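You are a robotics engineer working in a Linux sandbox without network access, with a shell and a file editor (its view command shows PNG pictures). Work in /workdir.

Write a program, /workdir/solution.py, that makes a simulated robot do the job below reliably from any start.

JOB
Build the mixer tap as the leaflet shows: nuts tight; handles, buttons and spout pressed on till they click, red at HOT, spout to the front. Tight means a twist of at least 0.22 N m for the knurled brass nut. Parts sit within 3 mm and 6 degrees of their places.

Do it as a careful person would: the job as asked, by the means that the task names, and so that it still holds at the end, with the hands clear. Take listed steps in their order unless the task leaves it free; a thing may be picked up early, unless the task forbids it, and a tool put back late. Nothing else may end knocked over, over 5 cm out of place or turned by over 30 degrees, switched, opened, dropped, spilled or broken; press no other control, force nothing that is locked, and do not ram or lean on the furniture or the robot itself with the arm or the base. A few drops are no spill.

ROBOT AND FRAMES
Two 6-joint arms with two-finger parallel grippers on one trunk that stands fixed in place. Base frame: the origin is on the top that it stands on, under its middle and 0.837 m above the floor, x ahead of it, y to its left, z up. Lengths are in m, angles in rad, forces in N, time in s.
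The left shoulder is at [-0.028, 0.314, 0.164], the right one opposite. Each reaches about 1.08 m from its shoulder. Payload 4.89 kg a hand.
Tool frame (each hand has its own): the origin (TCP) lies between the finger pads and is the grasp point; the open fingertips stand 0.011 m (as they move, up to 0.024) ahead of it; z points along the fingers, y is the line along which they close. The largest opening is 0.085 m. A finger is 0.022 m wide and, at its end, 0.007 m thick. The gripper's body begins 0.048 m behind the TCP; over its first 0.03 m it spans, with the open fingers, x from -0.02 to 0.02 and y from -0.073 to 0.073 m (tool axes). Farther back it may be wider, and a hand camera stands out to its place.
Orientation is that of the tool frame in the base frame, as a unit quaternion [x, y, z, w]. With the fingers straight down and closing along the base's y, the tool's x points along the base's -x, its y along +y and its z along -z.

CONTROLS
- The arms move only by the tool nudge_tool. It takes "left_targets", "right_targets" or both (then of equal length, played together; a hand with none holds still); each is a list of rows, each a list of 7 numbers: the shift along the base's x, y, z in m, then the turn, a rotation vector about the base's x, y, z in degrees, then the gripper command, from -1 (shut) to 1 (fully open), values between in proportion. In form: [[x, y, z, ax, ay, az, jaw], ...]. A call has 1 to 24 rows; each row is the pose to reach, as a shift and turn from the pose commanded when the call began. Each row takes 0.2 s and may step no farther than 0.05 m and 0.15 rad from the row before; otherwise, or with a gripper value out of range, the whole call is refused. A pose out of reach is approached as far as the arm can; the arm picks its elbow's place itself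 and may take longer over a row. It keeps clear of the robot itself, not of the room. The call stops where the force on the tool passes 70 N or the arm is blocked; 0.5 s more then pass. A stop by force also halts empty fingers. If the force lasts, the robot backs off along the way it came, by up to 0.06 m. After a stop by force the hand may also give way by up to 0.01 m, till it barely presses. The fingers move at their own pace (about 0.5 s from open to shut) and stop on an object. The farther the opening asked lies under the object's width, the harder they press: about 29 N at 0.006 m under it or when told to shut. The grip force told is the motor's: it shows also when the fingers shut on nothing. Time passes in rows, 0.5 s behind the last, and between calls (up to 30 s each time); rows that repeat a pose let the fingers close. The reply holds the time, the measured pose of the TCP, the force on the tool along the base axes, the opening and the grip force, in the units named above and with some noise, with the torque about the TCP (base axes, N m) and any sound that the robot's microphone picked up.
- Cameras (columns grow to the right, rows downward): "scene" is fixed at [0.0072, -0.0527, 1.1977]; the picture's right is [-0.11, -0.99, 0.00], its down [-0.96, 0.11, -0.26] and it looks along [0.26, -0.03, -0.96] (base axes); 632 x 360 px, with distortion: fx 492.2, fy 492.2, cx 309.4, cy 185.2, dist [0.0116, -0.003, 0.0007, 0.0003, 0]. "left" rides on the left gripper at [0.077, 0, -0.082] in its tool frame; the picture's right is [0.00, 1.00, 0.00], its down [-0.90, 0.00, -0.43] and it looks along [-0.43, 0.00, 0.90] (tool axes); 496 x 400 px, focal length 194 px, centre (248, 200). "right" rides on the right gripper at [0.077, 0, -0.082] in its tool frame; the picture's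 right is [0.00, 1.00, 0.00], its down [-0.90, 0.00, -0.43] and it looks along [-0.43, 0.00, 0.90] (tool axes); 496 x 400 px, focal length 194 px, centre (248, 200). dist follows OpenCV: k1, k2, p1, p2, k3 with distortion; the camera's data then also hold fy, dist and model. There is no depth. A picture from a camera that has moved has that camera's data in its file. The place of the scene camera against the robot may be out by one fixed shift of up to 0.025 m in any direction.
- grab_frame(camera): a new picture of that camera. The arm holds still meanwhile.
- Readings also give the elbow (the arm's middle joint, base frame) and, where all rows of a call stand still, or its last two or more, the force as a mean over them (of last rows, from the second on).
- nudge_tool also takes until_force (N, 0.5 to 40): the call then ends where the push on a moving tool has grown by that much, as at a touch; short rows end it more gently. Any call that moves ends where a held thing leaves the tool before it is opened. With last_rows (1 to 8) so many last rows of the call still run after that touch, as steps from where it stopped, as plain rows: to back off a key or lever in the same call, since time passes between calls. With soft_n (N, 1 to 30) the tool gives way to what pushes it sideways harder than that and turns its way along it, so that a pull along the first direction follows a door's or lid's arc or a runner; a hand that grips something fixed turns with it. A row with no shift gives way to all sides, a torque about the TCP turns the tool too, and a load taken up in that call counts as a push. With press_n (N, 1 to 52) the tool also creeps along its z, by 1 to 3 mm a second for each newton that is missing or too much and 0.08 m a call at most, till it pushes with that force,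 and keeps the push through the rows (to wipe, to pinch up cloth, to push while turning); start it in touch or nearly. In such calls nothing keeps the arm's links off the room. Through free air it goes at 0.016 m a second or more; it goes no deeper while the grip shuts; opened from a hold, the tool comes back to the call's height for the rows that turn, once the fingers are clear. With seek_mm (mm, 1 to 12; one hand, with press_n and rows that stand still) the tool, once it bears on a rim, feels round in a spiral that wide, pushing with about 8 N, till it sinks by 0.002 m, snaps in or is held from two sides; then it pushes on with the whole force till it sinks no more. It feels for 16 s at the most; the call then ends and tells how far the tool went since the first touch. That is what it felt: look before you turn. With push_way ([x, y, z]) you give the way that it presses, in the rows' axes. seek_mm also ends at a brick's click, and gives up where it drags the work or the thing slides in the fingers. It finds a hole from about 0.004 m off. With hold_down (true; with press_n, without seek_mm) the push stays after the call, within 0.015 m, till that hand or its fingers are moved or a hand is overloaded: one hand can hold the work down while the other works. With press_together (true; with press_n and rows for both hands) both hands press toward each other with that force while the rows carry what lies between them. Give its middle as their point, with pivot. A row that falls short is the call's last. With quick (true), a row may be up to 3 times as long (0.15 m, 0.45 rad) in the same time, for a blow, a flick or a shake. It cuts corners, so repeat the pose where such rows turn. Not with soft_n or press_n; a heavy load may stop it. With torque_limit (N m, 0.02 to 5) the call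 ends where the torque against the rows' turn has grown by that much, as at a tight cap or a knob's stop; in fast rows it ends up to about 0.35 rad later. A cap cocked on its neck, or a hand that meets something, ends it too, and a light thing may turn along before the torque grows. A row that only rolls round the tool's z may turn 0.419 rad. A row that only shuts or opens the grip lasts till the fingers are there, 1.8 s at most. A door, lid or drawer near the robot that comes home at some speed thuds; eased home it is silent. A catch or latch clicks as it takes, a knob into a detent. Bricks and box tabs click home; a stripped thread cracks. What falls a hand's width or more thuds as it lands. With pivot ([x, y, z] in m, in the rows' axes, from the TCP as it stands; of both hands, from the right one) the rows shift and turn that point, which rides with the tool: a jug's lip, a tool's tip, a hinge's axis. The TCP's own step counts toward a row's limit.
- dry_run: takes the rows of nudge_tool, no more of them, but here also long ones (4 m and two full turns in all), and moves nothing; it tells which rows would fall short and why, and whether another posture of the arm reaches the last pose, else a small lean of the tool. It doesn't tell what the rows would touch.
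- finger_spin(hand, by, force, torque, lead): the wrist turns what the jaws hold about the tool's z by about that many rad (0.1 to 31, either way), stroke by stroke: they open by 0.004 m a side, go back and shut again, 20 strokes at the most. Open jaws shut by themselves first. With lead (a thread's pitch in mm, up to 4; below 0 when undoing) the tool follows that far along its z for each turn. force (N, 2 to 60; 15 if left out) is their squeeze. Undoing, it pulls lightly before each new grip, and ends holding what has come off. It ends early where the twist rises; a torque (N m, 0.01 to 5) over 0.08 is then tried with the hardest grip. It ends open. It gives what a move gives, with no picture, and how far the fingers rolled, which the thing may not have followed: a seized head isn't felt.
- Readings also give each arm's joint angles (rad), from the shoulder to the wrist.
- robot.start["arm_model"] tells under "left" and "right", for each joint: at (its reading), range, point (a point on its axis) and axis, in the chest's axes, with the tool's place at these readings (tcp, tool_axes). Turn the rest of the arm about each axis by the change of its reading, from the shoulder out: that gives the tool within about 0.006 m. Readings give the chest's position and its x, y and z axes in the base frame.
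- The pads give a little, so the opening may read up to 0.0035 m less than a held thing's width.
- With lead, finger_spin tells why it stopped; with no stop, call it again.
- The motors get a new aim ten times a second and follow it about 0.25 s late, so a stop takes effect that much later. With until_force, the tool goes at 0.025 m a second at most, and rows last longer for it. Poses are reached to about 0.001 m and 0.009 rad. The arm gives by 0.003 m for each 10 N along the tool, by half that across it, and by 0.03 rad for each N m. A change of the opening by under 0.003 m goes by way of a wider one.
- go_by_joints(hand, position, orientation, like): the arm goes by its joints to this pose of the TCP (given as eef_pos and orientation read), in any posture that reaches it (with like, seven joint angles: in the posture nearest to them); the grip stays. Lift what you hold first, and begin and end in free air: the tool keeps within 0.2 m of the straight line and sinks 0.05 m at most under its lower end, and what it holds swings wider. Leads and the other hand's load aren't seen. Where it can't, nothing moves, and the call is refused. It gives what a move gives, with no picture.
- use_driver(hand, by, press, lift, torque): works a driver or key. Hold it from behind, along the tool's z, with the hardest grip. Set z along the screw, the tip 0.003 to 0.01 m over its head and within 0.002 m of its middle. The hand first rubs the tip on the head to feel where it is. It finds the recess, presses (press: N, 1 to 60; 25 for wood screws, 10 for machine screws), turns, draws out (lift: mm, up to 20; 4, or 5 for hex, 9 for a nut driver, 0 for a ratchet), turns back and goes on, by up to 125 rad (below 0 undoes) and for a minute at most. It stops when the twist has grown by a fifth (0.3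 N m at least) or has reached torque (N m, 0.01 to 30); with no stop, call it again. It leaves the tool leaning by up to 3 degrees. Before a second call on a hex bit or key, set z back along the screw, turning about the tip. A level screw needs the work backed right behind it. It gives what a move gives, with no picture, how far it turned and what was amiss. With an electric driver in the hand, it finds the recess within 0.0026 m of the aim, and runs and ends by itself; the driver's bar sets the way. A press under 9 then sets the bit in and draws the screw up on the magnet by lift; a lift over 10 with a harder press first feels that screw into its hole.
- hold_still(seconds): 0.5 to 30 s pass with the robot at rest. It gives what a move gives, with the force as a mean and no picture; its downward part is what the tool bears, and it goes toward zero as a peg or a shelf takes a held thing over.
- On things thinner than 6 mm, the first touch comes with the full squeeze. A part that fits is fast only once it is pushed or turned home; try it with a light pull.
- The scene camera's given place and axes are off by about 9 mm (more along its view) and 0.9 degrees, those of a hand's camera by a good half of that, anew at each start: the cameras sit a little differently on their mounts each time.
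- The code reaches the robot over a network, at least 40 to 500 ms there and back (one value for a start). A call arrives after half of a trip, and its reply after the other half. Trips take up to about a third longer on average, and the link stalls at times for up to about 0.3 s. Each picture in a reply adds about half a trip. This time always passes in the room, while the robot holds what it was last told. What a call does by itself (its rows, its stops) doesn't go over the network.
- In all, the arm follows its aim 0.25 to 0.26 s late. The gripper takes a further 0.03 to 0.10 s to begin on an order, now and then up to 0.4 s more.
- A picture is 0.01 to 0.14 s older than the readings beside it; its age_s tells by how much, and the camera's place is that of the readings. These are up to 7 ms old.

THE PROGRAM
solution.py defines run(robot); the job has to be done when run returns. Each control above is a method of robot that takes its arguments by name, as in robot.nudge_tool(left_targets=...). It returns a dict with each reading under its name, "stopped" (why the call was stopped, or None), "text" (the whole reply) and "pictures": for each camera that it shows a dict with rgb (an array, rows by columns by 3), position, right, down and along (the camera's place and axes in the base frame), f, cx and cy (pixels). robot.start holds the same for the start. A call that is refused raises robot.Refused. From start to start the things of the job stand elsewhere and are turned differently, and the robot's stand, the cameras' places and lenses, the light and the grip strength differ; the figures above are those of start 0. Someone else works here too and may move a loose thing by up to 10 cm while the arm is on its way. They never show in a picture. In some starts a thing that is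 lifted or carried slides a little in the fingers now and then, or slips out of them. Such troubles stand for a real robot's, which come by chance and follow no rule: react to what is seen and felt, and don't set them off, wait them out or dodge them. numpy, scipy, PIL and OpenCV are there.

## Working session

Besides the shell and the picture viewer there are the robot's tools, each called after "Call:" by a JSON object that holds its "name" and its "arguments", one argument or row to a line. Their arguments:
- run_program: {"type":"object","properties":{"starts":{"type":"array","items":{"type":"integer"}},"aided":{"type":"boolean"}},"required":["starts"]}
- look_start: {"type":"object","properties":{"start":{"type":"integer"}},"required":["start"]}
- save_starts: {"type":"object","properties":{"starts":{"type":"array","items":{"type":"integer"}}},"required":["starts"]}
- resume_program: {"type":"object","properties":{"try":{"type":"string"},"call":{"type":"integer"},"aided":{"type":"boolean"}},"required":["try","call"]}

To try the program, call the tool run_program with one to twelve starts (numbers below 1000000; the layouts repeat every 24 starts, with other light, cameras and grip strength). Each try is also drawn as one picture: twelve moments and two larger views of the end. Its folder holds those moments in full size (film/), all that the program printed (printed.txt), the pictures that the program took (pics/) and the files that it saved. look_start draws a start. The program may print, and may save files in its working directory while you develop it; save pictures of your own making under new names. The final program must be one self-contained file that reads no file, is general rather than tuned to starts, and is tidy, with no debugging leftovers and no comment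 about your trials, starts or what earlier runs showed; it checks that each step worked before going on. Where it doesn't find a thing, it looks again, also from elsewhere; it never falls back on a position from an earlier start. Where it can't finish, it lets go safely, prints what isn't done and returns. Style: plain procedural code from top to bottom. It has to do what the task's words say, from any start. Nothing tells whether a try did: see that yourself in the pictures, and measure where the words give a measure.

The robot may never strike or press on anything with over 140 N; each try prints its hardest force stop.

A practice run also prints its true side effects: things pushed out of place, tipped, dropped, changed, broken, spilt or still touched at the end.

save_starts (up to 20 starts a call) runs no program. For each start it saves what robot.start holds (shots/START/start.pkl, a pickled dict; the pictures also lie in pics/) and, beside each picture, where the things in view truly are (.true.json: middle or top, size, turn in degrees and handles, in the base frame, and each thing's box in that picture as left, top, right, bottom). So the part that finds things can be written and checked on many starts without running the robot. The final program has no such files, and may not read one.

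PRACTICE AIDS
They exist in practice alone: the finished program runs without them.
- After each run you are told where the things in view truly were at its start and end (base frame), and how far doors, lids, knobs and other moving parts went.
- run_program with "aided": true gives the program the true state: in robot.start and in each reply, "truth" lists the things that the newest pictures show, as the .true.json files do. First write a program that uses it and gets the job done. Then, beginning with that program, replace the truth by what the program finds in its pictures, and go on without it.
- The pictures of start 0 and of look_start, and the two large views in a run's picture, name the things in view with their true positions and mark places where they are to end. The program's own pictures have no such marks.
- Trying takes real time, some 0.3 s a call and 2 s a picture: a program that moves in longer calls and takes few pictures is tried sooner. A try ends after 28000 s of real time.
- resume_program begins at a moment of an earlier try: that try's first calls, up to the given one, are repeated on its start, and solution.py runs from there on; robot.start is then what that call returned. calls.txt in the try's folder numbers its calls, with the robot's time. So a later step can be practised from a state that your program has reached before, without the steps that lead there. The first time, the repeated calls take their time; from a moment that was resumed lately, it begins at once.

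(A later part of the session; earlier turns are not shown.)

```bash
cd /workdir && cat src/h_find.py; cat devtail.py; ls; ls tries 2>/dev/null | tail -5
```

```text
# ---------------------------------------------------------------- finding things

# Poses of each hand for looking over the whole top: x, y, z, yaw and lean (degrees).
LOOKOUTS = {"right": [(0.31, -0.54, 0.21, -170, 0), (0.37, -0.43, 0.22, -100, 0), (0.48, -0.38, 0.22, -45, -5), (0.47, -0.54, 0.22, 15, -10),
                      (0.36, -0.53, 0.22, 70, -10), (0.42, -0.26, 0.22, 0, 0), (0.43, -0.12, 0.23, 45, 10), (0.33, -0.04, 0.21, 100, -15),
                      (0.27, -0.12, 0.2, 170, 25), (0.3, -0.28, 0.21, 160, 0)],
            "left": [(0.28, 0.06, 0.21, 30, -15), (0.43, 0.03, 0.23, -20, 10), (0.4, -0.16, 0.22, -60, 0), (0.26, -0.3, 0.2, -90, 10),
                     (0.27, -0.2, 0.2, -160, 0), (0.25, 0.02, 0.2, -175, 25), (0.32, -0.05, 0.21, -110, -15)]}


CELLS = np.array([[(x, y, 0.0) for y in np.arange(-0.72, 0.27, 0.003)] for x in np.arange(-0.07, 0.68, 0.003)])

# Colours against the counter's (brightness, red over green, green over blue) and how far they stray.
BRASS, CHROME = ((-0.7, 0.35, 1.35), (0.9, 0.25, 0.5)), ((-0.4, -0.05, -0.05), (0.9, 0.3, 0.45))
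COLOURS = {"seal": ((-0.6, 1.13, 0.33), (0.9, 0.25, 0.25)), "red button": ((-0.6, 1.8, -0.05), (0.9, 0.35, 0.25)),
           "blue button": ((-0.4, -0.72, -1.15), (0.9, 0.28, 0.3)), "nut": BRASS, "cartridge": BRASS,
           "collar": ((-1.3, -0.03, -0.08), (0.6, 0.2, 0.3)), "tray": ((-0.5, -0.37, -0.58), (0.7, 0.15, 0.2)),
           "plate": ((-0.75, -0.08, -0.15), (0.5, 0.12, 0.15)), "red dot": ((-0.5, 1.5, 0), (0.8, 0.45, 0.3))}

# How each kind of part may rest, likeliest first: its tilt and the step between the headings to try (degrees).
RESTS = {"seal": [(0, 360), (90, 36)], "red button": [(0, 360), (180, 360), (90, 30)], "blue button": [(0, 360), (180, 360), (90, 30)],
         "nut": [(0, 360), (25, 45), (180, 360), (90, 30)], "cartridge": [(0, 360), (101.5, 15), (77.5, 15)],
         "collar": [(0, 360), (25, 45), (90, 36)], "riser": [(0, 360), (93, 8)], "spout": [(0, 10), (92, 10), (-92, 10)],
         "handle": [(0, 52), (49.5, 15), (153, 15)], "spring": [(0, 360), (90, 24)], "cover": [(0, 360), (20, 45), (180, 360), (105, 30)]}
HOLE_SHADE = 0.12
ON_PEDESTALS, REVERSIBLE = ("seal", "red button", "blue button"), ("seal", "collar", "spring")
LEAST_LIKENESS = {"seal": (0.6, 0.4), "red button": (0.6, 0.3), "blue button": (0.5, 0.25), "nut": (0.58, 0.3), "cartridge": (0.45, 0.35),
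                  "collar": (0.55, 0.25), "riser": (0.46, 0.35), "spout": (0.45, 0.5), "handle": (0.39, 0.6), "spring": (0.44, 0.65),
                  "cover": (0.42, 0.7)}  # of a part's edges and of its colour


def look_over(hand):
    """Views of the whole top; each later round takes them from a little elsewhere."""
    views = []
    for lookout in LOOKOUTS[hand]:
        *tcp, yaw, lean = lookout + now.chance.uniform(-1, 1, 5) * [0.02, 0.02, 0.015, 20, 5] * bool(now.tint)
        views += views_from(hand, np.array(tcp), pointing(yaw * DEG, lean * DEG))
    return views


def likeness(view, colours, kind):
    mean, stray = np.float32(COLOURS.get(kind, CHROME))
    return np.exp(-0.5 * (((colours - now.tint[view.hand] - mean) / stray) ** 2).sum(-1))


def worth(view, points):
    """How much a view tells about these places."""
    return in_sight(view, points, 0.003) * np.clip(1 - (length(points - view.place) / 0.6) ** 2, 0, 1)


def cell_worth(view):
    if view.cells is None:
        view.cells = cv2.resize(worth(view, CELLS[::4, ::4] + 0.015 * UP), CELLS.shape[1::-1])
    return view.cells


def best_views(views, place, count=6):
    worths = [worth(view, place[None])[0] for view in views]
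    return [views[k] for k in np.argsort(worths)[::-1][:count] if worths[k] > 0]


def counter_tint(views):
    return np.median(np.vstack([sample(view.planes, project(view, CELLS))[(cell_worth(view) > 0.5) & (abs(CELLS[..., 0] - 0.28) < 0.22)]
                                for view in views]), 0)


def colour_map(views, kind, height):
    """For each cell, how much of this colour the views see at that height over it."""
    total = sum(cell_worth(view) * likeness(view, sample(view.planes, project(view, CELLS + height * UP)), kind) for view in views)
    return total / (sum(cell_worth(view) for view in views) + 0.15)


def at_cells(image, points):
    return sample(image.astype(np.float32), (points[..., 1::-1] - CELLS[0, 0, 1::-1]) / 0.003)


def peaks(image, count, apart=0.02):
    rows, columns = np.nonzero((image == maximum_filter(image, int(apart / 0.003) * 2 + 1)) & (image > 0))
    order = np.argsort(-image[rows, columns])[:count]
    return list(zip(rows[order], columns[order]))


def find_leaflet(points):
    """The block behind the leaflet's face, from the points matched on it."""
    face = points[(points[:, 0] > 0.42) & (points[:, 2] > 0.012)]
    feet = face[:, 0] - face[:, 2] * np.tan(LEAFLET_LEAN)
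    if len(face) < 20:
        return now.leaflet
    foot = feet[(abs(feet[:, None] - feet) < 0.003).sum(1).argmax()]
    low, high = np.percentile(face[abs(feet - foot) < 0.004, 1], [1, 99])
    return leaflet_block(np.array([foot, (low + high) / 2, 0]), 2 * LEAFLET_WIDTH - min(high - low + 0.03, LEAFLET_WIDTH))


def find_tray(views):
    blue = cv2.morphologyEx(np.uint8(colour_map(views, "tray", 0.01) > 0.35), cv2.MORPH_OPEN, np.ones((3, 3)))
    count, labels, sizes, _ = cv2.connectedComponentsWithStats(blue)
    if count < 2:
        raise Trouble("the tray is not to be seen")
    centre, (wide, long), angle = cv2.minAreaRect(np.float32(CELLS[labels == 1 + sizes[1:, 4].argmax()][:, :2]))
    tray = thing("tray", [*centre, 0], turn(UP * wrap((angle + 90 * (wide > long)) * DEG, np.pi)))
    (tray,), score = fit(views, [tray], [EX, EY], [UP], blurs=(4, 2, 1))
    if score < 0.3:
        raise Trouble("the tray is not to be seen")
    return tray


def body_at(centre, axes):
    return [thing("plate", centre, axes)] + [thing("socket", centre + axes[:, 0] * k * SOCKET_SPACING, axes) for k in (-1, 0, 1)]


def find_body(views):
    """The plate, its x from HOT to COLD, and the three sockets; found by the plate's dark face and its two dots."""
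    red, blue, dark = (colour_map(views, kind, 0.013) for kind in ("red dot", "blue button", "plate"))
    face = np.array([(x, y, 0) for x in np.linspace(-0.11, 0.11, 12) for y in (-0.05, 0.046)])
    spins = turn(np.arange(0, 360, 1.5)[:, None] * DEG * UP)
    guesses = []
    for cell in peaks(cv2.GaussianBlur(red, (0, 0), 1.5), 40):
        centres = CELLS[cell] - spins @ RED_DOT
        scores = at_cells(dark, carried(centres, spins, face)).mean(1) * at_cells(blue, carried(centres, spins, ring(0.004, 0, 5) + BLUE_DOT)).mean(1)
        guesses.append((scores.max() * min(red[cell], 0.15), centres[scores.argmax()], spins[scores.argmax()]))
    score, centre, axes = max(guesses, key=lambda guess: guess[0], default=(0, None, None))
    if score > 0.002:
        body, score = fit(best_views(views, centre, 8), body_at(centre, axes), [EX, EY], [UP], blurs=(3, 1.5, 1, 0.7))
    if score < 0.3:
        raise Trouble("the mixer body is not to be seen")
    return body


def on_slab(slab, points):
    return (abs((points - slab.origin) @ slab.axes)[..., :2] < slab.shape.slab[:2]).all(-1)


def ground_height(points):
    return np.maximum(*(on_slab(slab, points) * slab.shape.slab[2] for slab in (now.tray, now.tap[0])))


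def support_height(kind, points):
    """The height at which a part of this kind stands at these places."""
    pedestals = now.tray.origin + PEDESTALS * MM @ now.tray.axes.T
    raised = (length(level(points[..., None, :] - pedestals)).min(-1) < 0.012) & (kind in ON_PEDESTALS)
    return np.where(raised, pedestals[0, 2], ground_height(points))


def edge_maps(view):
    """For twelve directions, how much clearer than usual thereabouts an edge lies at or beside each pixel."""
    if view.edges is None:
        uu, uv, vv = dot(view.du, view.du), dot(view.du, view.dv), dot(view.dv, view.dv)
        maps = []
        for c, s, _ in np.float32(ring(1, 0, 24)[:12]):
            across = np.maximum(c * c * uu + 2 * c * s * uv + s * s * vv, 0)
            edge = np.maximum(np.sqrt(across) - 1.5 * np.sqrt(np.maximum(uu + vv - across, 0)), 0)
            maps.append(cv2.dilate(edge / (edge + 0.05), np.ones((3, 3))))
        view.edges = np.int8(100 * (np.array(maps) - 0.6 * cv2.GaussianBlur(np.mean(maps, 0), (0, 0), 4)))
    return view.edges


def edge_map(views, part, where, heights):
    """For the cells where it may be, how well the part's outline lies on edges with its middle over the cell."""
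    total, weight = np.zeros(where.shape), np.full(where.shape, 0.3)
    rows, columns = np.nonzero(where)
    tiles = rows // 40 * 100 + columns // 40
    for tile in np.unique(tiles):
        cells = rows[tiles == tile], columns[tiles == tile]
        places = CELLS[cells] + heights[cells][:, None] * UP
        centre = places.mean(0)
        for view in sorted(views, key=lambda view: -cell_worth(view)[cells].mean())[:5]:
            points, normals = outline(view, [shifted(part, centre - level(middle_of(part)))], rough=True)
            pick = np.linspace(0, len(points) - 1, min(len(points), 48)).astype(int)
            local = np.float32((points[pick] - centre) @ view.axes) + np.float32((places - view.place) @ view.axes)[:, None]
            u, v = (np.rint(view.centre[k] + view.f * local[..., k] / np.maximum(local[..., 2], 0.01)).astype(int) for k in (0, 1))
            maps, bins = edge_maps(view), np.rint(bearing(normals[pick]) / np.pi * 12).astype(int) % 12
            total[cells] += cell_worth(view)[cells] * maps[bins, np.clip(v, 0, maps.shape[1] - 1), np.clip(u, 0, maps.shape[2] - 1)].mean(1)
            weight[cells] += cell_worth(view)[cells]
    return total / weight / 100


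def resting(kind, tilt, yaw):
    """A part at rest on the counter with this tilt; a tilted handle leans on two of its arms."""
    axes = turn(UP * yaw) @ turn(EX * tilt) @ turn(UP * np.pi / 4 * (kind == "handle"))
    balls = balls_of([thing(kind, np.zeros(3), axes)])
    return thing(kind, -UP * (balls[:, 2] - balls[:, 3]).min(), axes)


def colour_match(views, part):
    points = balls_of([part])[:, :3]
    if is_round(part):
        points += 0.25 * (middle_of(part) - points)
    seen = [likeness(view, sample(view.planes, project(view, points)[None])[0], part.kind)[in_sight(view, points)] for view in views]
    return np.concatenate(seen + [[0]]).mean()


def is_round(part):
    return not part.shape.rods


def rests_upended(part):
    return (180, 360) in RESTS[part.kind]


def shows_hole(views, button):
    """Whether the hole in a button's foot shows on its top, darker than the rim."""
    top = middle_of(button) + 0.005 * UP
    shades = [sample(view.planes, project(view, top + np.array([ring(0.0025, 0, 12), ring(0.0064, 0, 12)])))[..., 0].mean(1)
              for view in views if in_sight(view, top + ring(0.007, 0, 6)).all()]
    return bool(shades) and np.mean(np.diff(shades)) > HOLE_SHADE


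def right_way_up(views, part, others, blurs):
    """A part that lies flat, fitted the way up that the views speak for, and how well it fits."""
    hinges = [UP] * (not is_round(part))
    fits = [fit(views, [guess], [EX, EY], hinges, others, blurs) for guess in [part] + [upended(part)] * rests_upended(part)]
    if part.shape is BUTTON:
        other_way = shows_hole(views, fits[0][0][0]) == (part.axes[2, 2] > 0)
    else:
        other_way = fits[-1][1] > fits[0][1] + 0.022
    (part,), score = fits[-1 if other_way else 0]
    return part, score


def measure(views, part, others, blurs=(2, 1.5, 1, 0.7)):
    """A loose part's pose by the views and how well that fits them; at rest on its support where that fits as well."""
    spins, choices = [] if is_round(part) else [part.axes[:, 2]], []
    if 45 * DEG < tilt_of(part.axes) < 160 * DEG:
        (part,), score = fit(views, [part], [EX, EY], [UP], others, (3, *blurs))
        choices.append((score, part))
    (free,), score = fit(views, [part], [EX, EY, UP], [*part.axes.T[:2], *spins], others, blurs)
    choices.append((score - 0.04, upended(free) if part.kind in REVERSIBLE and free.axes[2, 2] < 0 else free))
    if max(abs(part.axes[2, 2]), abs(free.axes[2, 2])) > np.cos(20 * DEG):
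        axes = turn(UP * bearing(free.axes[:, 0])) if spins else np.eye(3)
        origin = level(middle_of(free) - axes @ part.shape.middle)
        upright = thing(part.kind, origin + support_height(part.kind, origin) * UP, axes)
        choices.append(right_way_up(views, upright, others, blurs[-3:])[::-1])
    score, part = max(choices, key=lambda choice: choice[0])
    return part, score


def overlap(part, others):
    """Whether the part would reach into any of the others."""
    points = balls_of([part])[:, :3]
    points = np.vstack([points, (points + middle_of(part)) / 2])
    return any(inside(other.shape, (points - other.origin) @ other.axes, 0.0015).mean() > 0.04
               or other.kind == part.kind and length(middle_of(other) - middle_of(part)) < 0.016 for other in others)


def sureness(views, part, score):
    """Over 1 where the edges and the colour speak for the part and it can be where it seems to be."""
    edges, colour = LEAST_LIKENESS[part.kind]
    balls, dots = balls_of([part]), now.tap[0].origin + np.array([RED_DOT, BLUE_DOT]) @ now.tap[0].axes.T
    clearances = balls[:, 2] - balls[:, 3] - ground_height(balls[:, :3])
    if np.percentile(clearances, 2) < -0.0045 or part.kind in ON_PEDESTALS and length(level(dots - middle_of(part))).min() < 0.008:
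        return 0.0
    floats = clearances.min() > 0.0035 and ball_gap(balls[None, :, :3], balls[:, 3], balls_of(things()))[0] > 0.006
    mirages = sum(each.kind == part.kind and length(middle_of(each) - middle_of(part)) < 0.015 for each in now.mirages)
    odds = 0.6 ** floats * 0.85 ** mirages * 0.95 ** (tilt_of(part.axes) > 125 * DEG)
    return odds * score / edges * min(1, colour_match(views, part) / colour) ** 2


def candidates(views, kind, count, where, tilt, yaws):
    """Likely poses of parts that rest with this tilt and one of these headings, each with its sureness."""
    heights = support_height(kind, CELLS)
    poses = [resting(kind, tilt * DEG, yaw) for yaw in yaws]
    maps, found = np.array([edge_map(views, pose, where, heights) for pose in poses]), []
    guesses = [(poses[maps[:, cell[0], cell[1]].argmax()], cell) for cell in peaks(maps.max(0), count + 12, 0.015)]
    guesses = [shifted(pose, CELLS[cell] + heights[cell] * UP - level(middle_of(pose))) for pose, cell in guesses]
    guesses = [guess for guess in guesses if not overlap(guess, things())
               and colour_match(best_views(views, middle_of(guess)), guess) > 0.5 * LEAST_LIKENESS[kind][1]]
    for guess in guesses[:count + 2]:
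        near = best_views(views, middle_of(guess))
        part, score = measure(near, guess, things())
        found.append((sureness(near, part, score), part))
    return found


def find_parts(views, kind, count, where):
    """What may be parts of this kind in these cells, each with its sureness, the surest first; the search ends with so many sure ones."""
    if kind in COLOURS:
        where = where & (maximum_filter(np.max([colour_map(views, kind, height) for height in (0.008, 0.017, 0.026)], 0), 5) > 0.3)
    searches = [(where, tilt, np.arange(0, 360, step) * DEG) for tilt, step in RESTS[kind]]
    if kind in ("riser", "spout", "handle"):
        yaws = {"riser": [0], "spout": range(0, 360, 90), "handle": range(0, 90, 15)}[kind]
        searches.insert(0, (where & on_slab(now.tray, CELLS), 0, bearing(now.tray.axes[:, 0]) + np.array(yaws) * DEG))
    found, doubtful = [], where
    for cells, tilt, yaws in searches:
        found += candidates(views, kind, count, cells & doubtful, tilt, yaws)
        chosen = []
        for sure, part in sorted(found, key=lambda pair: -pair[0]):
            if sure > 0.7 and not overlap(part, things() + [part for _, part in chosen]):
                chosen.append((sure, part))
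        if len(chosen) >= count and chosen[count - 1][0] > 1.1:
            doubtful = np.any([(length(level(CELLS - middle_of(part))) < 0.025) & (sure < 1.3) for sure, part in chosen[:count]], 0)
        if not doubtful.any():
            break
    return chosen


# ---- development only
import pickle, time as _time
np.set_printoptions(precision=4, suppress=True, linewidth=200)
_D = dict(n=0, score=0, calls=0, t0=_time.time())
def log(*a):
    with open('log.txt', 'a') as f: print('[%d %.0fs]' % (_D['calls'], now.reading['clock']), *a, file=f)
_call = call; _LIMIT = 2500; _INJECT = True
_T = Trouble
class Trouble(Exception):
    def __init__(s, *a): Exception.__init__(s, *a); log('TROUBLE', *a)
def call(name, **kw):
    if now.reading['clock'] > _LIMIT: raise SystemError('time is up')
    r = _call(name, **kw); _D['calls'] += 1; _D['last'] = r
    h = kw.get('hand') or kw.get('camera') or ('left' if 'left_targets' in kw else 'right')
    if name == 'grab_frame' or kw.get('seconds') == 0.5: return r
    opt = {k: v for k, v in kw.items() if not k.endswith('_targets')}
    extra = {k: str(v)[:260] for k, v in r.items() if not k.startswith(('left_', 'right_', 'chest', 'head ', 'left joints', 'right joints')) and k not in ('text', 'clock', 'truth', 'pictures') and v is not None}
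    extra = {k: v for k, v in extra.items() if not k.startswith('stopped in')}
    if 'stopped' in extra: extra['stopped'] = extra['stopped'].replace("the force on the tool changed by as much as was asked; the commanded pose now lies on the row's line, as far along as the tool got", 'touch')
    if 'reach' in r['text'] or name == 'dry_run': extra['text'] = ' | '.join(l for l in r['text'].split('\n') if 'reach' in l)[:300]
    R = now.reading
    log('   .', name[:5], h, len(kw.get(h + '_targets', [])), opt or '', np.round(np.array(R[h + '_eef_pos']) * 1000, 1), 'F', R[h + '_wrist_force'], 'w', R[h + '_grip_width'], ('foot %s' % _mm(held_part(h).origin - min((level(p.origin) for p in now.tap[1:4]), key=lambda o: length(o - held_part(h).origin))) if now.load and ('until_force' in kw or 'press_n' in kw) else ''), 'T %.2f' % R[h + '_torque'][2] if _D.get('tight') else '', extra or '')
    return r
_take_view = take_view
def take_view(hand):
    v = _take_view(hand); r = _D['last']; _D['n'] += 1
    d = dict(r['pictures'][hand]); d['truth'] = r.get('truth'); d['read'] = {k: x for k, x in now.reading.items() if k not in ('pictures', 'truth')}
    d['mount'] = now.mount.get(hand); d['robot'] = v.robot; d['held'] = [(p.kind, p.origin, p.axes) for p in v.held]
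    d['tint'] = dict(now.tint); d['leaflet'] = now.leaflet; d['ntap'] = len(now.tap); d['mounts'] = dict(now.mount)
    d['things'] = [(p.kind, p.origin, p.axes) for p in things()]
    v.name = f"s{_D['n']:03d}_{hand}"; v.truth = d['truth']
    pickle.dump(d, open(v.name + '.pkl', 'wb')); log('   view', v.name)
    return v
_KIND={'orange seal':'seal','valve cartridge':'cartridge','bell cover':'cover','riser pipe':'riser','coil spring':'spring','black collar':'collar','knurled brass nut':'nut','cross handle':'handle','swan neck':'spout','mixer body':'plate'}
def _mm(v): return np.round(np.array(v) / MM, 1)
def _truth(p, views=None):
    T = [t for t in (sum((v.truth or [] for v in views), []) if views else _D.get('truth')) or [] if _KIND.get(t['name'], t['name']) == p.kind]
    if not T: return ''
    t = min(T, key=lambda t: length(middle_of(p) - t['centre']))
    return 'TRUTH-est %s tilt %s yaw %s' % (_mm(t['centre'] - middle_of(p)), t['tilt'], t['yaw'])
def _wrap(name, before=None, after=None):
    f = globals()[name]
    def g(*a, **k):
        m = before(*a, **k) if before else None
        r = f(*a, **k)
        if after: after(r, m, *a, **k)
        return r
    globals()[name] = g
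_wrap('check_seated', after=lambda r, m, k, s: log('PLACED', k, _truth(fitted(k, s))))
_wrap('shows_seated', after=lambda r, m, v, k, s: log('shows_seated', r, k, len(v), 'score %.2f' % _D['score'], 'dz %.1f' % ((_D['fit'][0].origin[2] - fitted(k, s).origin[2]) / MM), 'col %.2f' % _D.get('col', 0)))
_wrap('press_home', before=lambda h, o: log('press_home'))
_wrap('twist_on', after=lambda r, m, h, a: log('   twist %.2f' % r))
_wrap('set_down', before=lambda h, t, o: log('SET DOWN', now.load.kind, _mm(t)))
_wrap('take_view', after=lambda r, m, h: _D.update(truth=r.truth))
_wrap('fit_part', before=lambda k, s: log('=====', k, s))
_wrap('tighten', before=lambda s: (_D.update(tight=1), log('===== tighten', s)), after=lambda r, m, s: _D.update(tight=0))
_wrap('views_round', before=lambda p: log('LOOK ROUND', _mm(p)))
_wrap('survey', before=lambda *a: log('SURVEY'), after=lambda r, m, *a: log('surveyed'))
def _brief(p): return (p.kind, *np.round(middle_of(p) / MM).astype(int).tolist(), int(tilt_of(p.axes) / DEG))
_wrap('find_parts', after=lambda r, m, v, k, c, w: len(now.loose) + len(now.tap) > 21 - c and log('found', len(v), [('%.2f' % s, *_brief(p), _truth(p, v)) for s, p in r[:3]]))
_wrap('take_stock', after=lambda r, m, v, b, p=None: log('stock', [_brief(p) for p in now.loose + now.tap[:1]], 'missing', [k for k in RESTS if missing(k)]) or p is not None and now.loose and log('nearest', *[(_brief(q), _truth(q, v)) for q in [min(now.loose, key=lambda q: length(level(middle_of(q) - p)))]]))
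_wrap('take', before=lambda p: log('plan', p.part.kind, p.hand, 'lean %.0f' % (p.grip[0] / DEG), _mm(p.grip[1:]), 'open %.0f' % (p.opening / MM), 'tilt %.0f' % (tilt_of(p.part.axes) / DEG), _mm(p.part.origin), 'world %.0f' % (np.arcsin(-p.tool[2, 0]) / DEG), '%.0f' % (np.arcsin(-p.last_tool[2, 0]) / DEG), 'seat' if p.to_seat else ('RELAY', _mm(p.last_tcp))), after=lambda r, m, p: log('load', _mm(now.load.origin), now.load.axes[:, 2], 'w %.1f' % (width_of(p.hand) / MM)))
_wrap('perched', after=lambda r, m, v, k, s: log('PERCHED', r and (_brief(r), _truth(r, v))))
_wrap('put_aside', before=lambda h: log('PUT ASIDE'))
_wrap('refit_tray', before=lambda v: now.tray, after=lambda r, m, v: (not r or m is not now.tray) and log('TRAY', r, _mm(now.tray.origin - m.origin)))
_wrap('fit', after=lambda r, m, *a, **k: _D.update(score=r[1], fit=r[0]))
_wrap('colour_match', after=lambda r, m, v, p: _D.update(col=r) or len(v) == 1 and log('  colour %.2f score %.2f' % (r, _D['score']), p.kind))
_wrap('look_closer', after=lambda r, m, h, p: log('closer', _mm(r.origin - p.part.origin), _truth(r)))
_wrap('refit_load', before=lambda v: now.load, after=lambda r, m, v: log('refit_load', r, _mm(now.load.origin - m.origin), 'turn', np.round(turn_between(m.axes, now.load.axes) / DEG, 1), _truth(v.held[0])))
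_wrap('refit_tap', before=lambda v: now.tap[0], after=lambda r, m, v: log('refit_tap %.2f' % _D['score'], _mm(now.tap[0].origin - m.origin), '%.2f' % (turn_between(m.axes, now.tap[0].axes)[2] / DEG)))
_wrap('guide_at', after=lambda r, m, v, s: log('guide %.2f' % _D['score'], r.kind, 'top-socket', _mm(level(r.origin + r.axes[:, 2] * r.shape.height - now.tap[s].origin)), _truth(r), 'sealshows %s' % seal_shows([v], now.tap[s]) if r.kind == 'socket' and not fitted('nut', s) else ''))
_wrap('lower_onto', after=lambda r, m, h, t, g, s: log('seated foot', _mm(held_part(h).origin - level(now.tap[s].origin)), 'clicked', now.clicked))
_wrap('plan_turning', after=lambda r, m, n: log('turning', r[0], 'lean %.0f' % (np.arcsin(-r[2][0][2, 0]) / DEG), len(r[1]) * 10 - 10))
_look_again = look_again
def _guard(name):
    f = globals()[name]
    def g(*a):
        import traceback
        try: return f(*a)
        except (ArithmeticError, LookupError, ValueError, cv2.error): log('Error CAUGHT', traceback.format_exc()); raise
    globals()[name] = g
for _n in ('do_step', 'free_hand', 'look_for_lost', 'survey'): _guard(_n)
_wrap('drag', before=lambda p: log('DRAG', _brief(p.part), _mm(p.shift)))
_ODDS = {'seal': .05, 'cartridge': .2, 'riser': .3, 'nut': .08, 'cover': .15, 'handle': .22, 'red button': .25, 'blue button': .2, 'spring': .4, 'collar': .3, 'spout': .5}
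_play = play
def play(hand, path, **o):
    if now.load and _D.get('inject') and not o and len(path) > 6 and now.plan.to_seat:
        _D['inject'] = False; k = int(_D['rng'].integers(1, min(len(path) - 2, 16)))
        rows = rows_for(hand, path[:k + 2])
        for row in rows[hand + '_targets'][k:]: row[6] = (width_of(hand) + 0.012) / 0.085 * 2 - 1
        log('INJECT', now.load.kind, _mm(path[k][0] + path[k][1] @ now.load.origin)); call('nudge_tool', **rows); now.aim[hand] = path[k + 1]
        path = [path[k + 1]] * 2
    return _play(hand, path, **o)
def _arm(k, s):
    if 'rng' not in _D: _D['rng'] = np.random.default_rng(int(abs(now.mount['left']).sum() * 1e4))
    if _D.get('armed') != (k, s): _D['armed'] = (k, s); _D['inject'] = _INJECT and _D['rng'].random() < _ODDS[k]
_wrap('fit_part', before=_arm)
_run = run
def run(robot):
    import traceback
    try: _run(robot); log('END')
    except Exception: log(traceback.format_exc()); print('CRASH')
__pycache__
build.sh
cache
calib.py
dev.py
dev0.py
devtail.py
e1.py
e2.py
e3.py
e4.py
e5.py
e6.py
e7.py
e8.py
e9.py
ev.sh
evs.sh
explib.py
fake.py
flow.py
geo.py
hs.py
hs2.py
kin.py
layouts.pkl
layouts.py
lg.sh
mc.py
mk.sh
moved.py
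old
par.sh
pics
pops.py
prep.py
quick.py
rate.py
raw.sh
rect.py
rest.py
runs
sheet.py
shots
slips.py
sm.sh
solution.py
src
start0
state.py
sub.py
t1.py
t10.py
t11.py
t12.py
t13.py
t14.py
t15.py
t16.py
t17.py
t18.py
t19.py
t2.py
t20.py
t21.py
t22.py
t23.py
t24.py
t25.py
t26.py
t27.py
t28.py
t29.py
t3.py
t30.py
t31.py
t32.py
t33.py
t34.py
t4.py
t40.py
t41.py
t42.py
t43.py
t44.py
t45.py
t46.py
t47.py
t5.py
t50.py
t51.py
t52.py
t53.py
t54.py
t55.py
t56.py
t57.py
t58.py
t59.py
t6.py
t60.py
t61.py
t62.py
t63.py
t7.py
t8.py
t9.py
t_cal.py
tl.sh
track.py
truthlist.py
tt.sh
v
wall.py
x1.py
x2.py
x3.py
x4.py
```

```bash
cd /workdir && ls runs; cat hs2.py; cat ev.sh raw.sh sm.sh; python3 hs2.py 037 | tail -80
```

```text
003_start0
004_start0
005_start0
006_start1
007_start0
007_start1
007_start10
007_start11
007_start2
007_start3
007_start4
007_start5
007_start6
007_start7
007_start8
007_start9
008_start12
008_start13
008_start14
008_start15
008_start16
008_start17
008_start18
008_start19
008_start20
008_start21
008_start22
008_start23
009_start0
009_start2
010_start0
011_start0
012_start0
013_start0
014_start0
015_start0
016_start0
017_start0
018_start0
019_start0
020_start0
021_start0
022_start0
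023_start0
024_start0
025_start240
025_start247
026_start241
026_start242
026_start245
026_start246
026_start248
026_start250
026_start252
026_start253
026_start255
026_start256
026_start260
026_start262
027_start0
027_start2
027_start3
027_start4
028_start0
028_start2
028_start4
029_start0
029_start2
030_start0
031_start2
032_start0
032_start2
032_start3
032_start4
033_start0
033_start3
033_start4
034_start0
034_start2
034_start3
034_start4
035_start313
035_start317
035_start318
035_start319
035_start320
035_start321
035_start322
035_start324
035_start325
035_start326
035_start328
035_start329
036_start318
037_start336
037_start338
037_start339
037_start340
037_start347
037_start351
037_start354
037_start355
037_start356
037_start357
037_start358
037_start359
import sys,re,glob
for r in sys.argv[1:]:
  for d in sorted(glob.glob(f'runs/{r}_start*')):
    try: L=open(d+'/log.txt').read().split('\n')
    except: continue
    on=False; out=''; plan=''
    for l in L:
        if '=====' in l:
            if on and out and 's' in out: print(d[5:].replace('_start',' '),st,plan,out[:120])
            on='handle' in l; st=l.split()[-1]; out=''
        if not on: continue
        if ' plan ' in l and 'seat' in l: m=re.search(r'plan handle (\w)\w+ lean (\S+) \[(.*?)\]',l); plan=f'{m[1]} {m[2]} {m[3].split()}' if m else ''
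        m=re.search(r'\] refit_load .*yaw (\S+)',l)
        if m: plan=plan.split(' yaw')[0]+' yaw '+m[1]
        if 'heard' in l:
            F=re.search(r'F \[(.*?)\]',l)[1].split(','); h=re.search(r"'heard': '(.*?)'",l)[1]
            out+=' %s(%.0f,%.0f,%.0f)'%(''.join(w[0] for w in re.findall(r'snap|pop|click|thud',h)),*map(float,F))
#!/bin/bash
# ./ev.sh run start t0 t1 : events between two clock times
awk -v a=$3 -v b=$4 '{t=$2; sub(/s\]/,"",t); t+=0} t>=a && t<=b && !/ \. |   view|refit_tap|mount|guide|twist/ {$1=""; print}' runs/$1_start$2/log.txt | sed 's/  */ /g; s/\[ /[/g; s/TRUTH-est/T-e/; s/^ //' | cut -c1-${5:-170} | grep -v "^[0-9]*s\] stock" 
#!/bin/bash
awk -v a=$3 -v b=$4 '{t=$2; sub(/s\]/,"",t); t+=0} t>=a && t<=b {$1=""; print}' runs/$1_start$2/log.txt | grep -v 'stock\| view \|refit_tap' | sed -e "s/{'until_force': /{u/; s/{'stopped': 'stopped in row \([0-9]*\) ([a-z]* hand): touch'}/TOUCH\1/; s/ \. nudge//; s/  */ /g; s/, 'push_way': \[0, 0, -1\]//; s/'press_n': /p/; s/\[ /[/g; s/{'heard': '\([^']*\)'}/\1/; s/ right/ R/; s/ left/ L/; s/, / /g; s/^ //" | cut -c1-${5:-150}
#!/bin/bash
# ./sm.sh run [starts] : one line per start: steps with clock, troubles
r=$1; shift; S="$@"; [ -z "$S" ] && S=$(ls -d runs/${r}_start* | sed 's/.*start//')
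for s in $S; do echo -n "$s: "; awk '/=====/{k=$4 ($5~/button/?"B":""); if(k!=last){t=$2; sub(/s\]/,"",t); printf "%s@%s ", substr(k,1,5), t}; last=k} /TROUBLE/{t=$2; sub(/s\]/,"",t); $1="";$2="";$3=""; gsub(/the | of | is | was /," "); gsub(/ +/," "); printf "<%s%s> ", t, substr($0,1,26)} /SURVEY/{printf "SV "} /SET DOWN/{printf "sd "} /INJECT/{printf "INJ"} /DRAG/{printf "DRAG "} /PERCHED/{printf "perch? "} /Error/{printf "%s ", substr($0,1,60)} /END/{printf "END %s", $2}' runs/${r}_start$s/log.txt; echo; done
037 336 1 r 0 ['0.', '0.'] yaw 22.0  s(-6,-1,10)
037 336 3 l 0 ['0.', '0.'] yaw 22.0  s(-4,-3,4) p(0,-0,0) s(-3,-1,15) p(0,0,0) s(-5,0,18) p(1,0,-0) s(-4,-1,10) p(0,1,1) s(-5,0,19) p(-0,1,-0) s(-1,-4,-0) p
037 336 3 l 0 ['0.', '0.'] yaw 22.0  s(-2,2,8) p(0,0,0) s(-2,3,12) p(-0,0,-1) s(-4,5,19) p(0,-0,-0) s(3,-2,2) p(-0,-0,-0)
037 336 3 l 0 ['0.', '0.'] yaw 22.0  s(-2,3,10) p(-1,0,-0) s(-3,2,16) p(0,0,-1) s(-1,1,2) p(0,-0,0) s(-3,4,13) p(-0,1,-1) s(0,-0,3) p(0,1,-0) s(-1,-0,-0) p(
037 336 3 l 0 ['0.', '0.'] yaw 23.0  s(-4,3,8) p(1,-0,0) s(-3,3,16) p(-0,1,-0) s(-2,1,0)
037 338 1 r 7 ['0.', '0.'] yaw -14.0  s(-5,4,7)
037 339 1 r 7 ['0.', '0.'] yaw 3.0  s(-4,1,8) p(-0,0,-0) s(-1,-0,0) p(0,0,0) s(-6,-1,23) p(0,-1,0) s(-6,2,12) p(1,-0,-0) s(-6,0,17) p(-0,0,-0) s(-8,-1,26) 
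037 339 1 r 7 ['0.', '0.'] yaw 3.0  s(-5,0,10) p(0,1,1) s(-1,0,1) p(-1,0,0) s(-7,3,23) p(-1,-1,-0) s(-1,6,3) p(-0,1,0) s(-1,5,2) p(-0,0,-0) s(2,3,1) p(0,1,
037 339 1 r 7 ['0.', '0.'] yaw 3.0  s(-8,2,5) p(-0,-1,0) s(-6,-0,5) p(0,0,-0) s(-8,0,5) p(-0,-1,0) s(-6,-0,4) p(0,0,0) s(-9,-3,5) p(0,1,-0) s(-8,-4,5) p(-1
037 339 1 r 0 ['0.', '0.'] yaw 3.0  s(-6,1,11)
037 339 3 r 7 ['0.', '0.'] yaw 3.0  s(0,-5,7) p(0,1,-1) s(1,-3,15) p(-1,-0,1) s(2,-2,1) p(-1,0,1) s(2,-3,3) p(0,1,0) s(4,-6,3) p(1,-0,1) s(6,-2,2) p(-1,1,1
037 339 3 r 7 ['0.', '0.'] yaw 3.0  s(3,7,6) p(0,0,-1) s(6,8,0) p(0,1,1) s(7,8,3) p(0,-0,0) s(6,8,1) p(-1,-0,0) s(6,1,17) p(-0,0,1) s(6,3,24) p(-1,1,0) s(6
037 339 3 r 7 ['0.', '0.'] yaw 3.0  s(-2,-0,6) p(0,-0,0) s(-1,-0,14) p(-0,-0,-0) s(-2,-2,20) p(-0,-0,1) s(-1,-0,3) p(-0,1,0) s(-4,-3,18) p(1,0,0) s(-5,-5,2
037 340 1 r 7 ['0.', '0.'] yaw -90.0  s(-4,-0,4)
037 340 3 r 0 ['0.', '0.'] yaw -5.0  s(1,2,-4) p(-0,-0,-1) s(-3,1,2) p(-0,-1,0) s(0,-1,-0)
037 347 1 l 7 ['0.', '0.'] yaw -86.0  s(1,0,-4) p(-1,0,0) s(-1,-2,2) p(-0,-0,0) s(-4,3,21) p(-0,0,-0) s(-4,-0,13) p(0,-0,0) s(-3,3,18) p(1,0,0) s(-5,5,24) p(
037 347 1 l 7 ['0.', '0.'] yaw -85.0  s(-1,2,11) p(-0,-0,1) s(-3,3,16) p(0,1,-0) s(-4,4,21) p(0,-0,-1) s(-2,2,13) p(-0,-0,-1) s(-3,2,18) p(-0,-0,1) s(-2,3,22
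037 347 1 l 7 ['0.', '0.'] yaw -85.0  s(-4,-2,3) p(-1,0,-0) s(-0,0,4) p(-0,-0,-1) s(-1,1,3)
037 347 3 r 7 ['0.', '0.'] yaw 5.0  s(-1,-3,9) p(-0,-0,-0) s(-2,1,1) p(0,-0,0) s(-8,-4,22) p(0,-0,0) s(-5,0,2) p(0,0,0) s(-5,-2,18) p(-0,0,0) s(-7,-4,25) p
037 347 3 r 7 ['0.', '0.'] yaw 5.0  s(-1,-0,8) p(-0,-0,-1) s(-3,-3,17) p(0,-1,1) s(-4,2,0) p(0,-0,-0) s(-2,0,12) p(-0,0,0) s(-3,-1,19) p(1,0,-1) s(1,4,2) p
037 347 3 r 7 ['0.', '0.'] yaw 5.0  s(-4,4,9) p(-1,0,-1) s(-1,4,0) p(0,0,0) s(-0,3,1) p(-0,0,0) s(-2,-3,14) p(0,0,0) s(-3,-4,17) p(-0,0,-0) s(-5,-6,24) p(-
037 351 1 r 7 ['0.', '0.'] yaw -90.0  s(-8,2,4)
037 354 1 r 7 ['0.', '0.'] yaw -44.0  s(3,1,-1)
037 354 3 r 0 ['0.', '0.'] yaw -43.0  s(-3,-1,12)
037 356 1 r 7 ['0.', '0.'] yaw 1.0  s(-5,2,7)
037 356 3 r 0 ['0.', '0.'] yaw 91.0  s(-0,1,4) p(1,0,0) s(-1,0,2) p(-0,-0,-0) s(0,0,1) p(-0,-0,1) s(-4,-3,13) p(-1,-0,-1) s(-5,-2,20) p(1,0,-0) s(-1,-1,1) p
037 356 3 r 0 ['0.', '0.'] yaw 91.0  s(-2,-2,10) p(0,-0,-0) s(-1,-0,3)
037 358 1 l 7 ['0.', '0.'] yaw -93.0  s(1,-1,9) p(1,-0,-0) s(3,-3,2) p(0,1,0) s(-2,3,20) p(-0,-0,-0) s(6,-5,-0) p(-0,0,0) s(7,-5,1) p(0,0,0) s(8,-6,3) p(-0,0
037 358 1 l 7 ['0.', '0.'] yaw -93.0  s(2,-7,4)
037 358 3 r 0 ['0.', '0.'] yaw -3.0  sp(0,1,-3) p(-0,3,2) s(-2,2,12)
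```

```bash
cd /workdir && ./sm.sh 037 356 340 358; grep -n "press_home" runs/037_start356/log.txt runs/037_start340/log.txt
```

```text
356: SV seal@96 cartr@232 riser@312 nut@356 tight@409 nut@513 tight@561 nut@659 sd tight@812 cover@952 INJ<1028 a part slipped out finger> sd handl@1206 INJ<1302 a part slipped out finger> sd <1507 handle does not click on> redB@1536 INJ<1568 a part slipped out finger> blueB@1646 sprin@1702 colla@1769 spout@1814 END 1884s]
340: SV seal@87 cartr@222 riser@311 nut@348 tight@399 nut@502 tight@555 nut@661 tight@734 cover@866 handl@964 redB@1080 blueB@1134 INJ<1163 a part slipped out finger> sprin@1236 INJ<1266 a part slipped out finger> SV <1355 right arm held up on its > <1442 spring not where it was> <1467 spring not where it was> SV <1554 right arm does not reach > <1565 right arm held up on its > perch? SV <1845 spring not where it was> SV <1929 right arm does not reach > DRAG <2046 spring not where it was> SV perch? SV <2308 right arm held up on its > <2312 right arm held up on its > <2402 spring not where it was> SV END _run(robot);    if now.reading['clock'] > _LIMIT: raise SystemError('tim SystemError: time is up 
358: SV seal@84 cartr@251 <280 something in way hand> sd riser@399 nut@434 tight@491 nut@586 tight@636 nut@747 sd tight@901 cover@1021 <1082 cover not where it was> <1124 cover not where it was> SV <1258 cover not where it was> SV <1320 right arm does not reach > sd handl@1484 <1560 handle does not click on> INJ<1626 a part slipped out finger> sd redB@1782 blueB@1848 INJ<1871 a part slipped out finger> sd sprin@1975 colla@2067 <2109 a part slipped out finger> <2150 a part slipped out finger> spout@2213 <2284 spout does not click on> <2322 spout does not click on> <2361 spout does not click on> sd <2500 spout does not click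 on> END _run(robot);    if now.reading['clock'] > _LIMIT: raise SystemError('tim SystemError: time is up 
runs/037_start356/log.txt:747:[594 1253s] press_home
runs/037_start356/log.txt:871:[685 1466s] press_home
runs/037_start356/log.txt:911:[719 1522s] press_home
runs/037_start356/log.txt:987:[778 1638s] press_home
runs/037_start356/log.txt:1026:[806 1694s] press_home
runs/037_start356/log.txt:1148:[897 1863s] press_home
runs/037_start340/log.txt:666:[529 1009s] press_home
runs/037_start340/log.txt:708:[560 1061s] press_home
runs/037_start340/log.txt:759:[600 1127s] press_home
runs/037_start340/log.txt:836:[660 1228s] press_home
```

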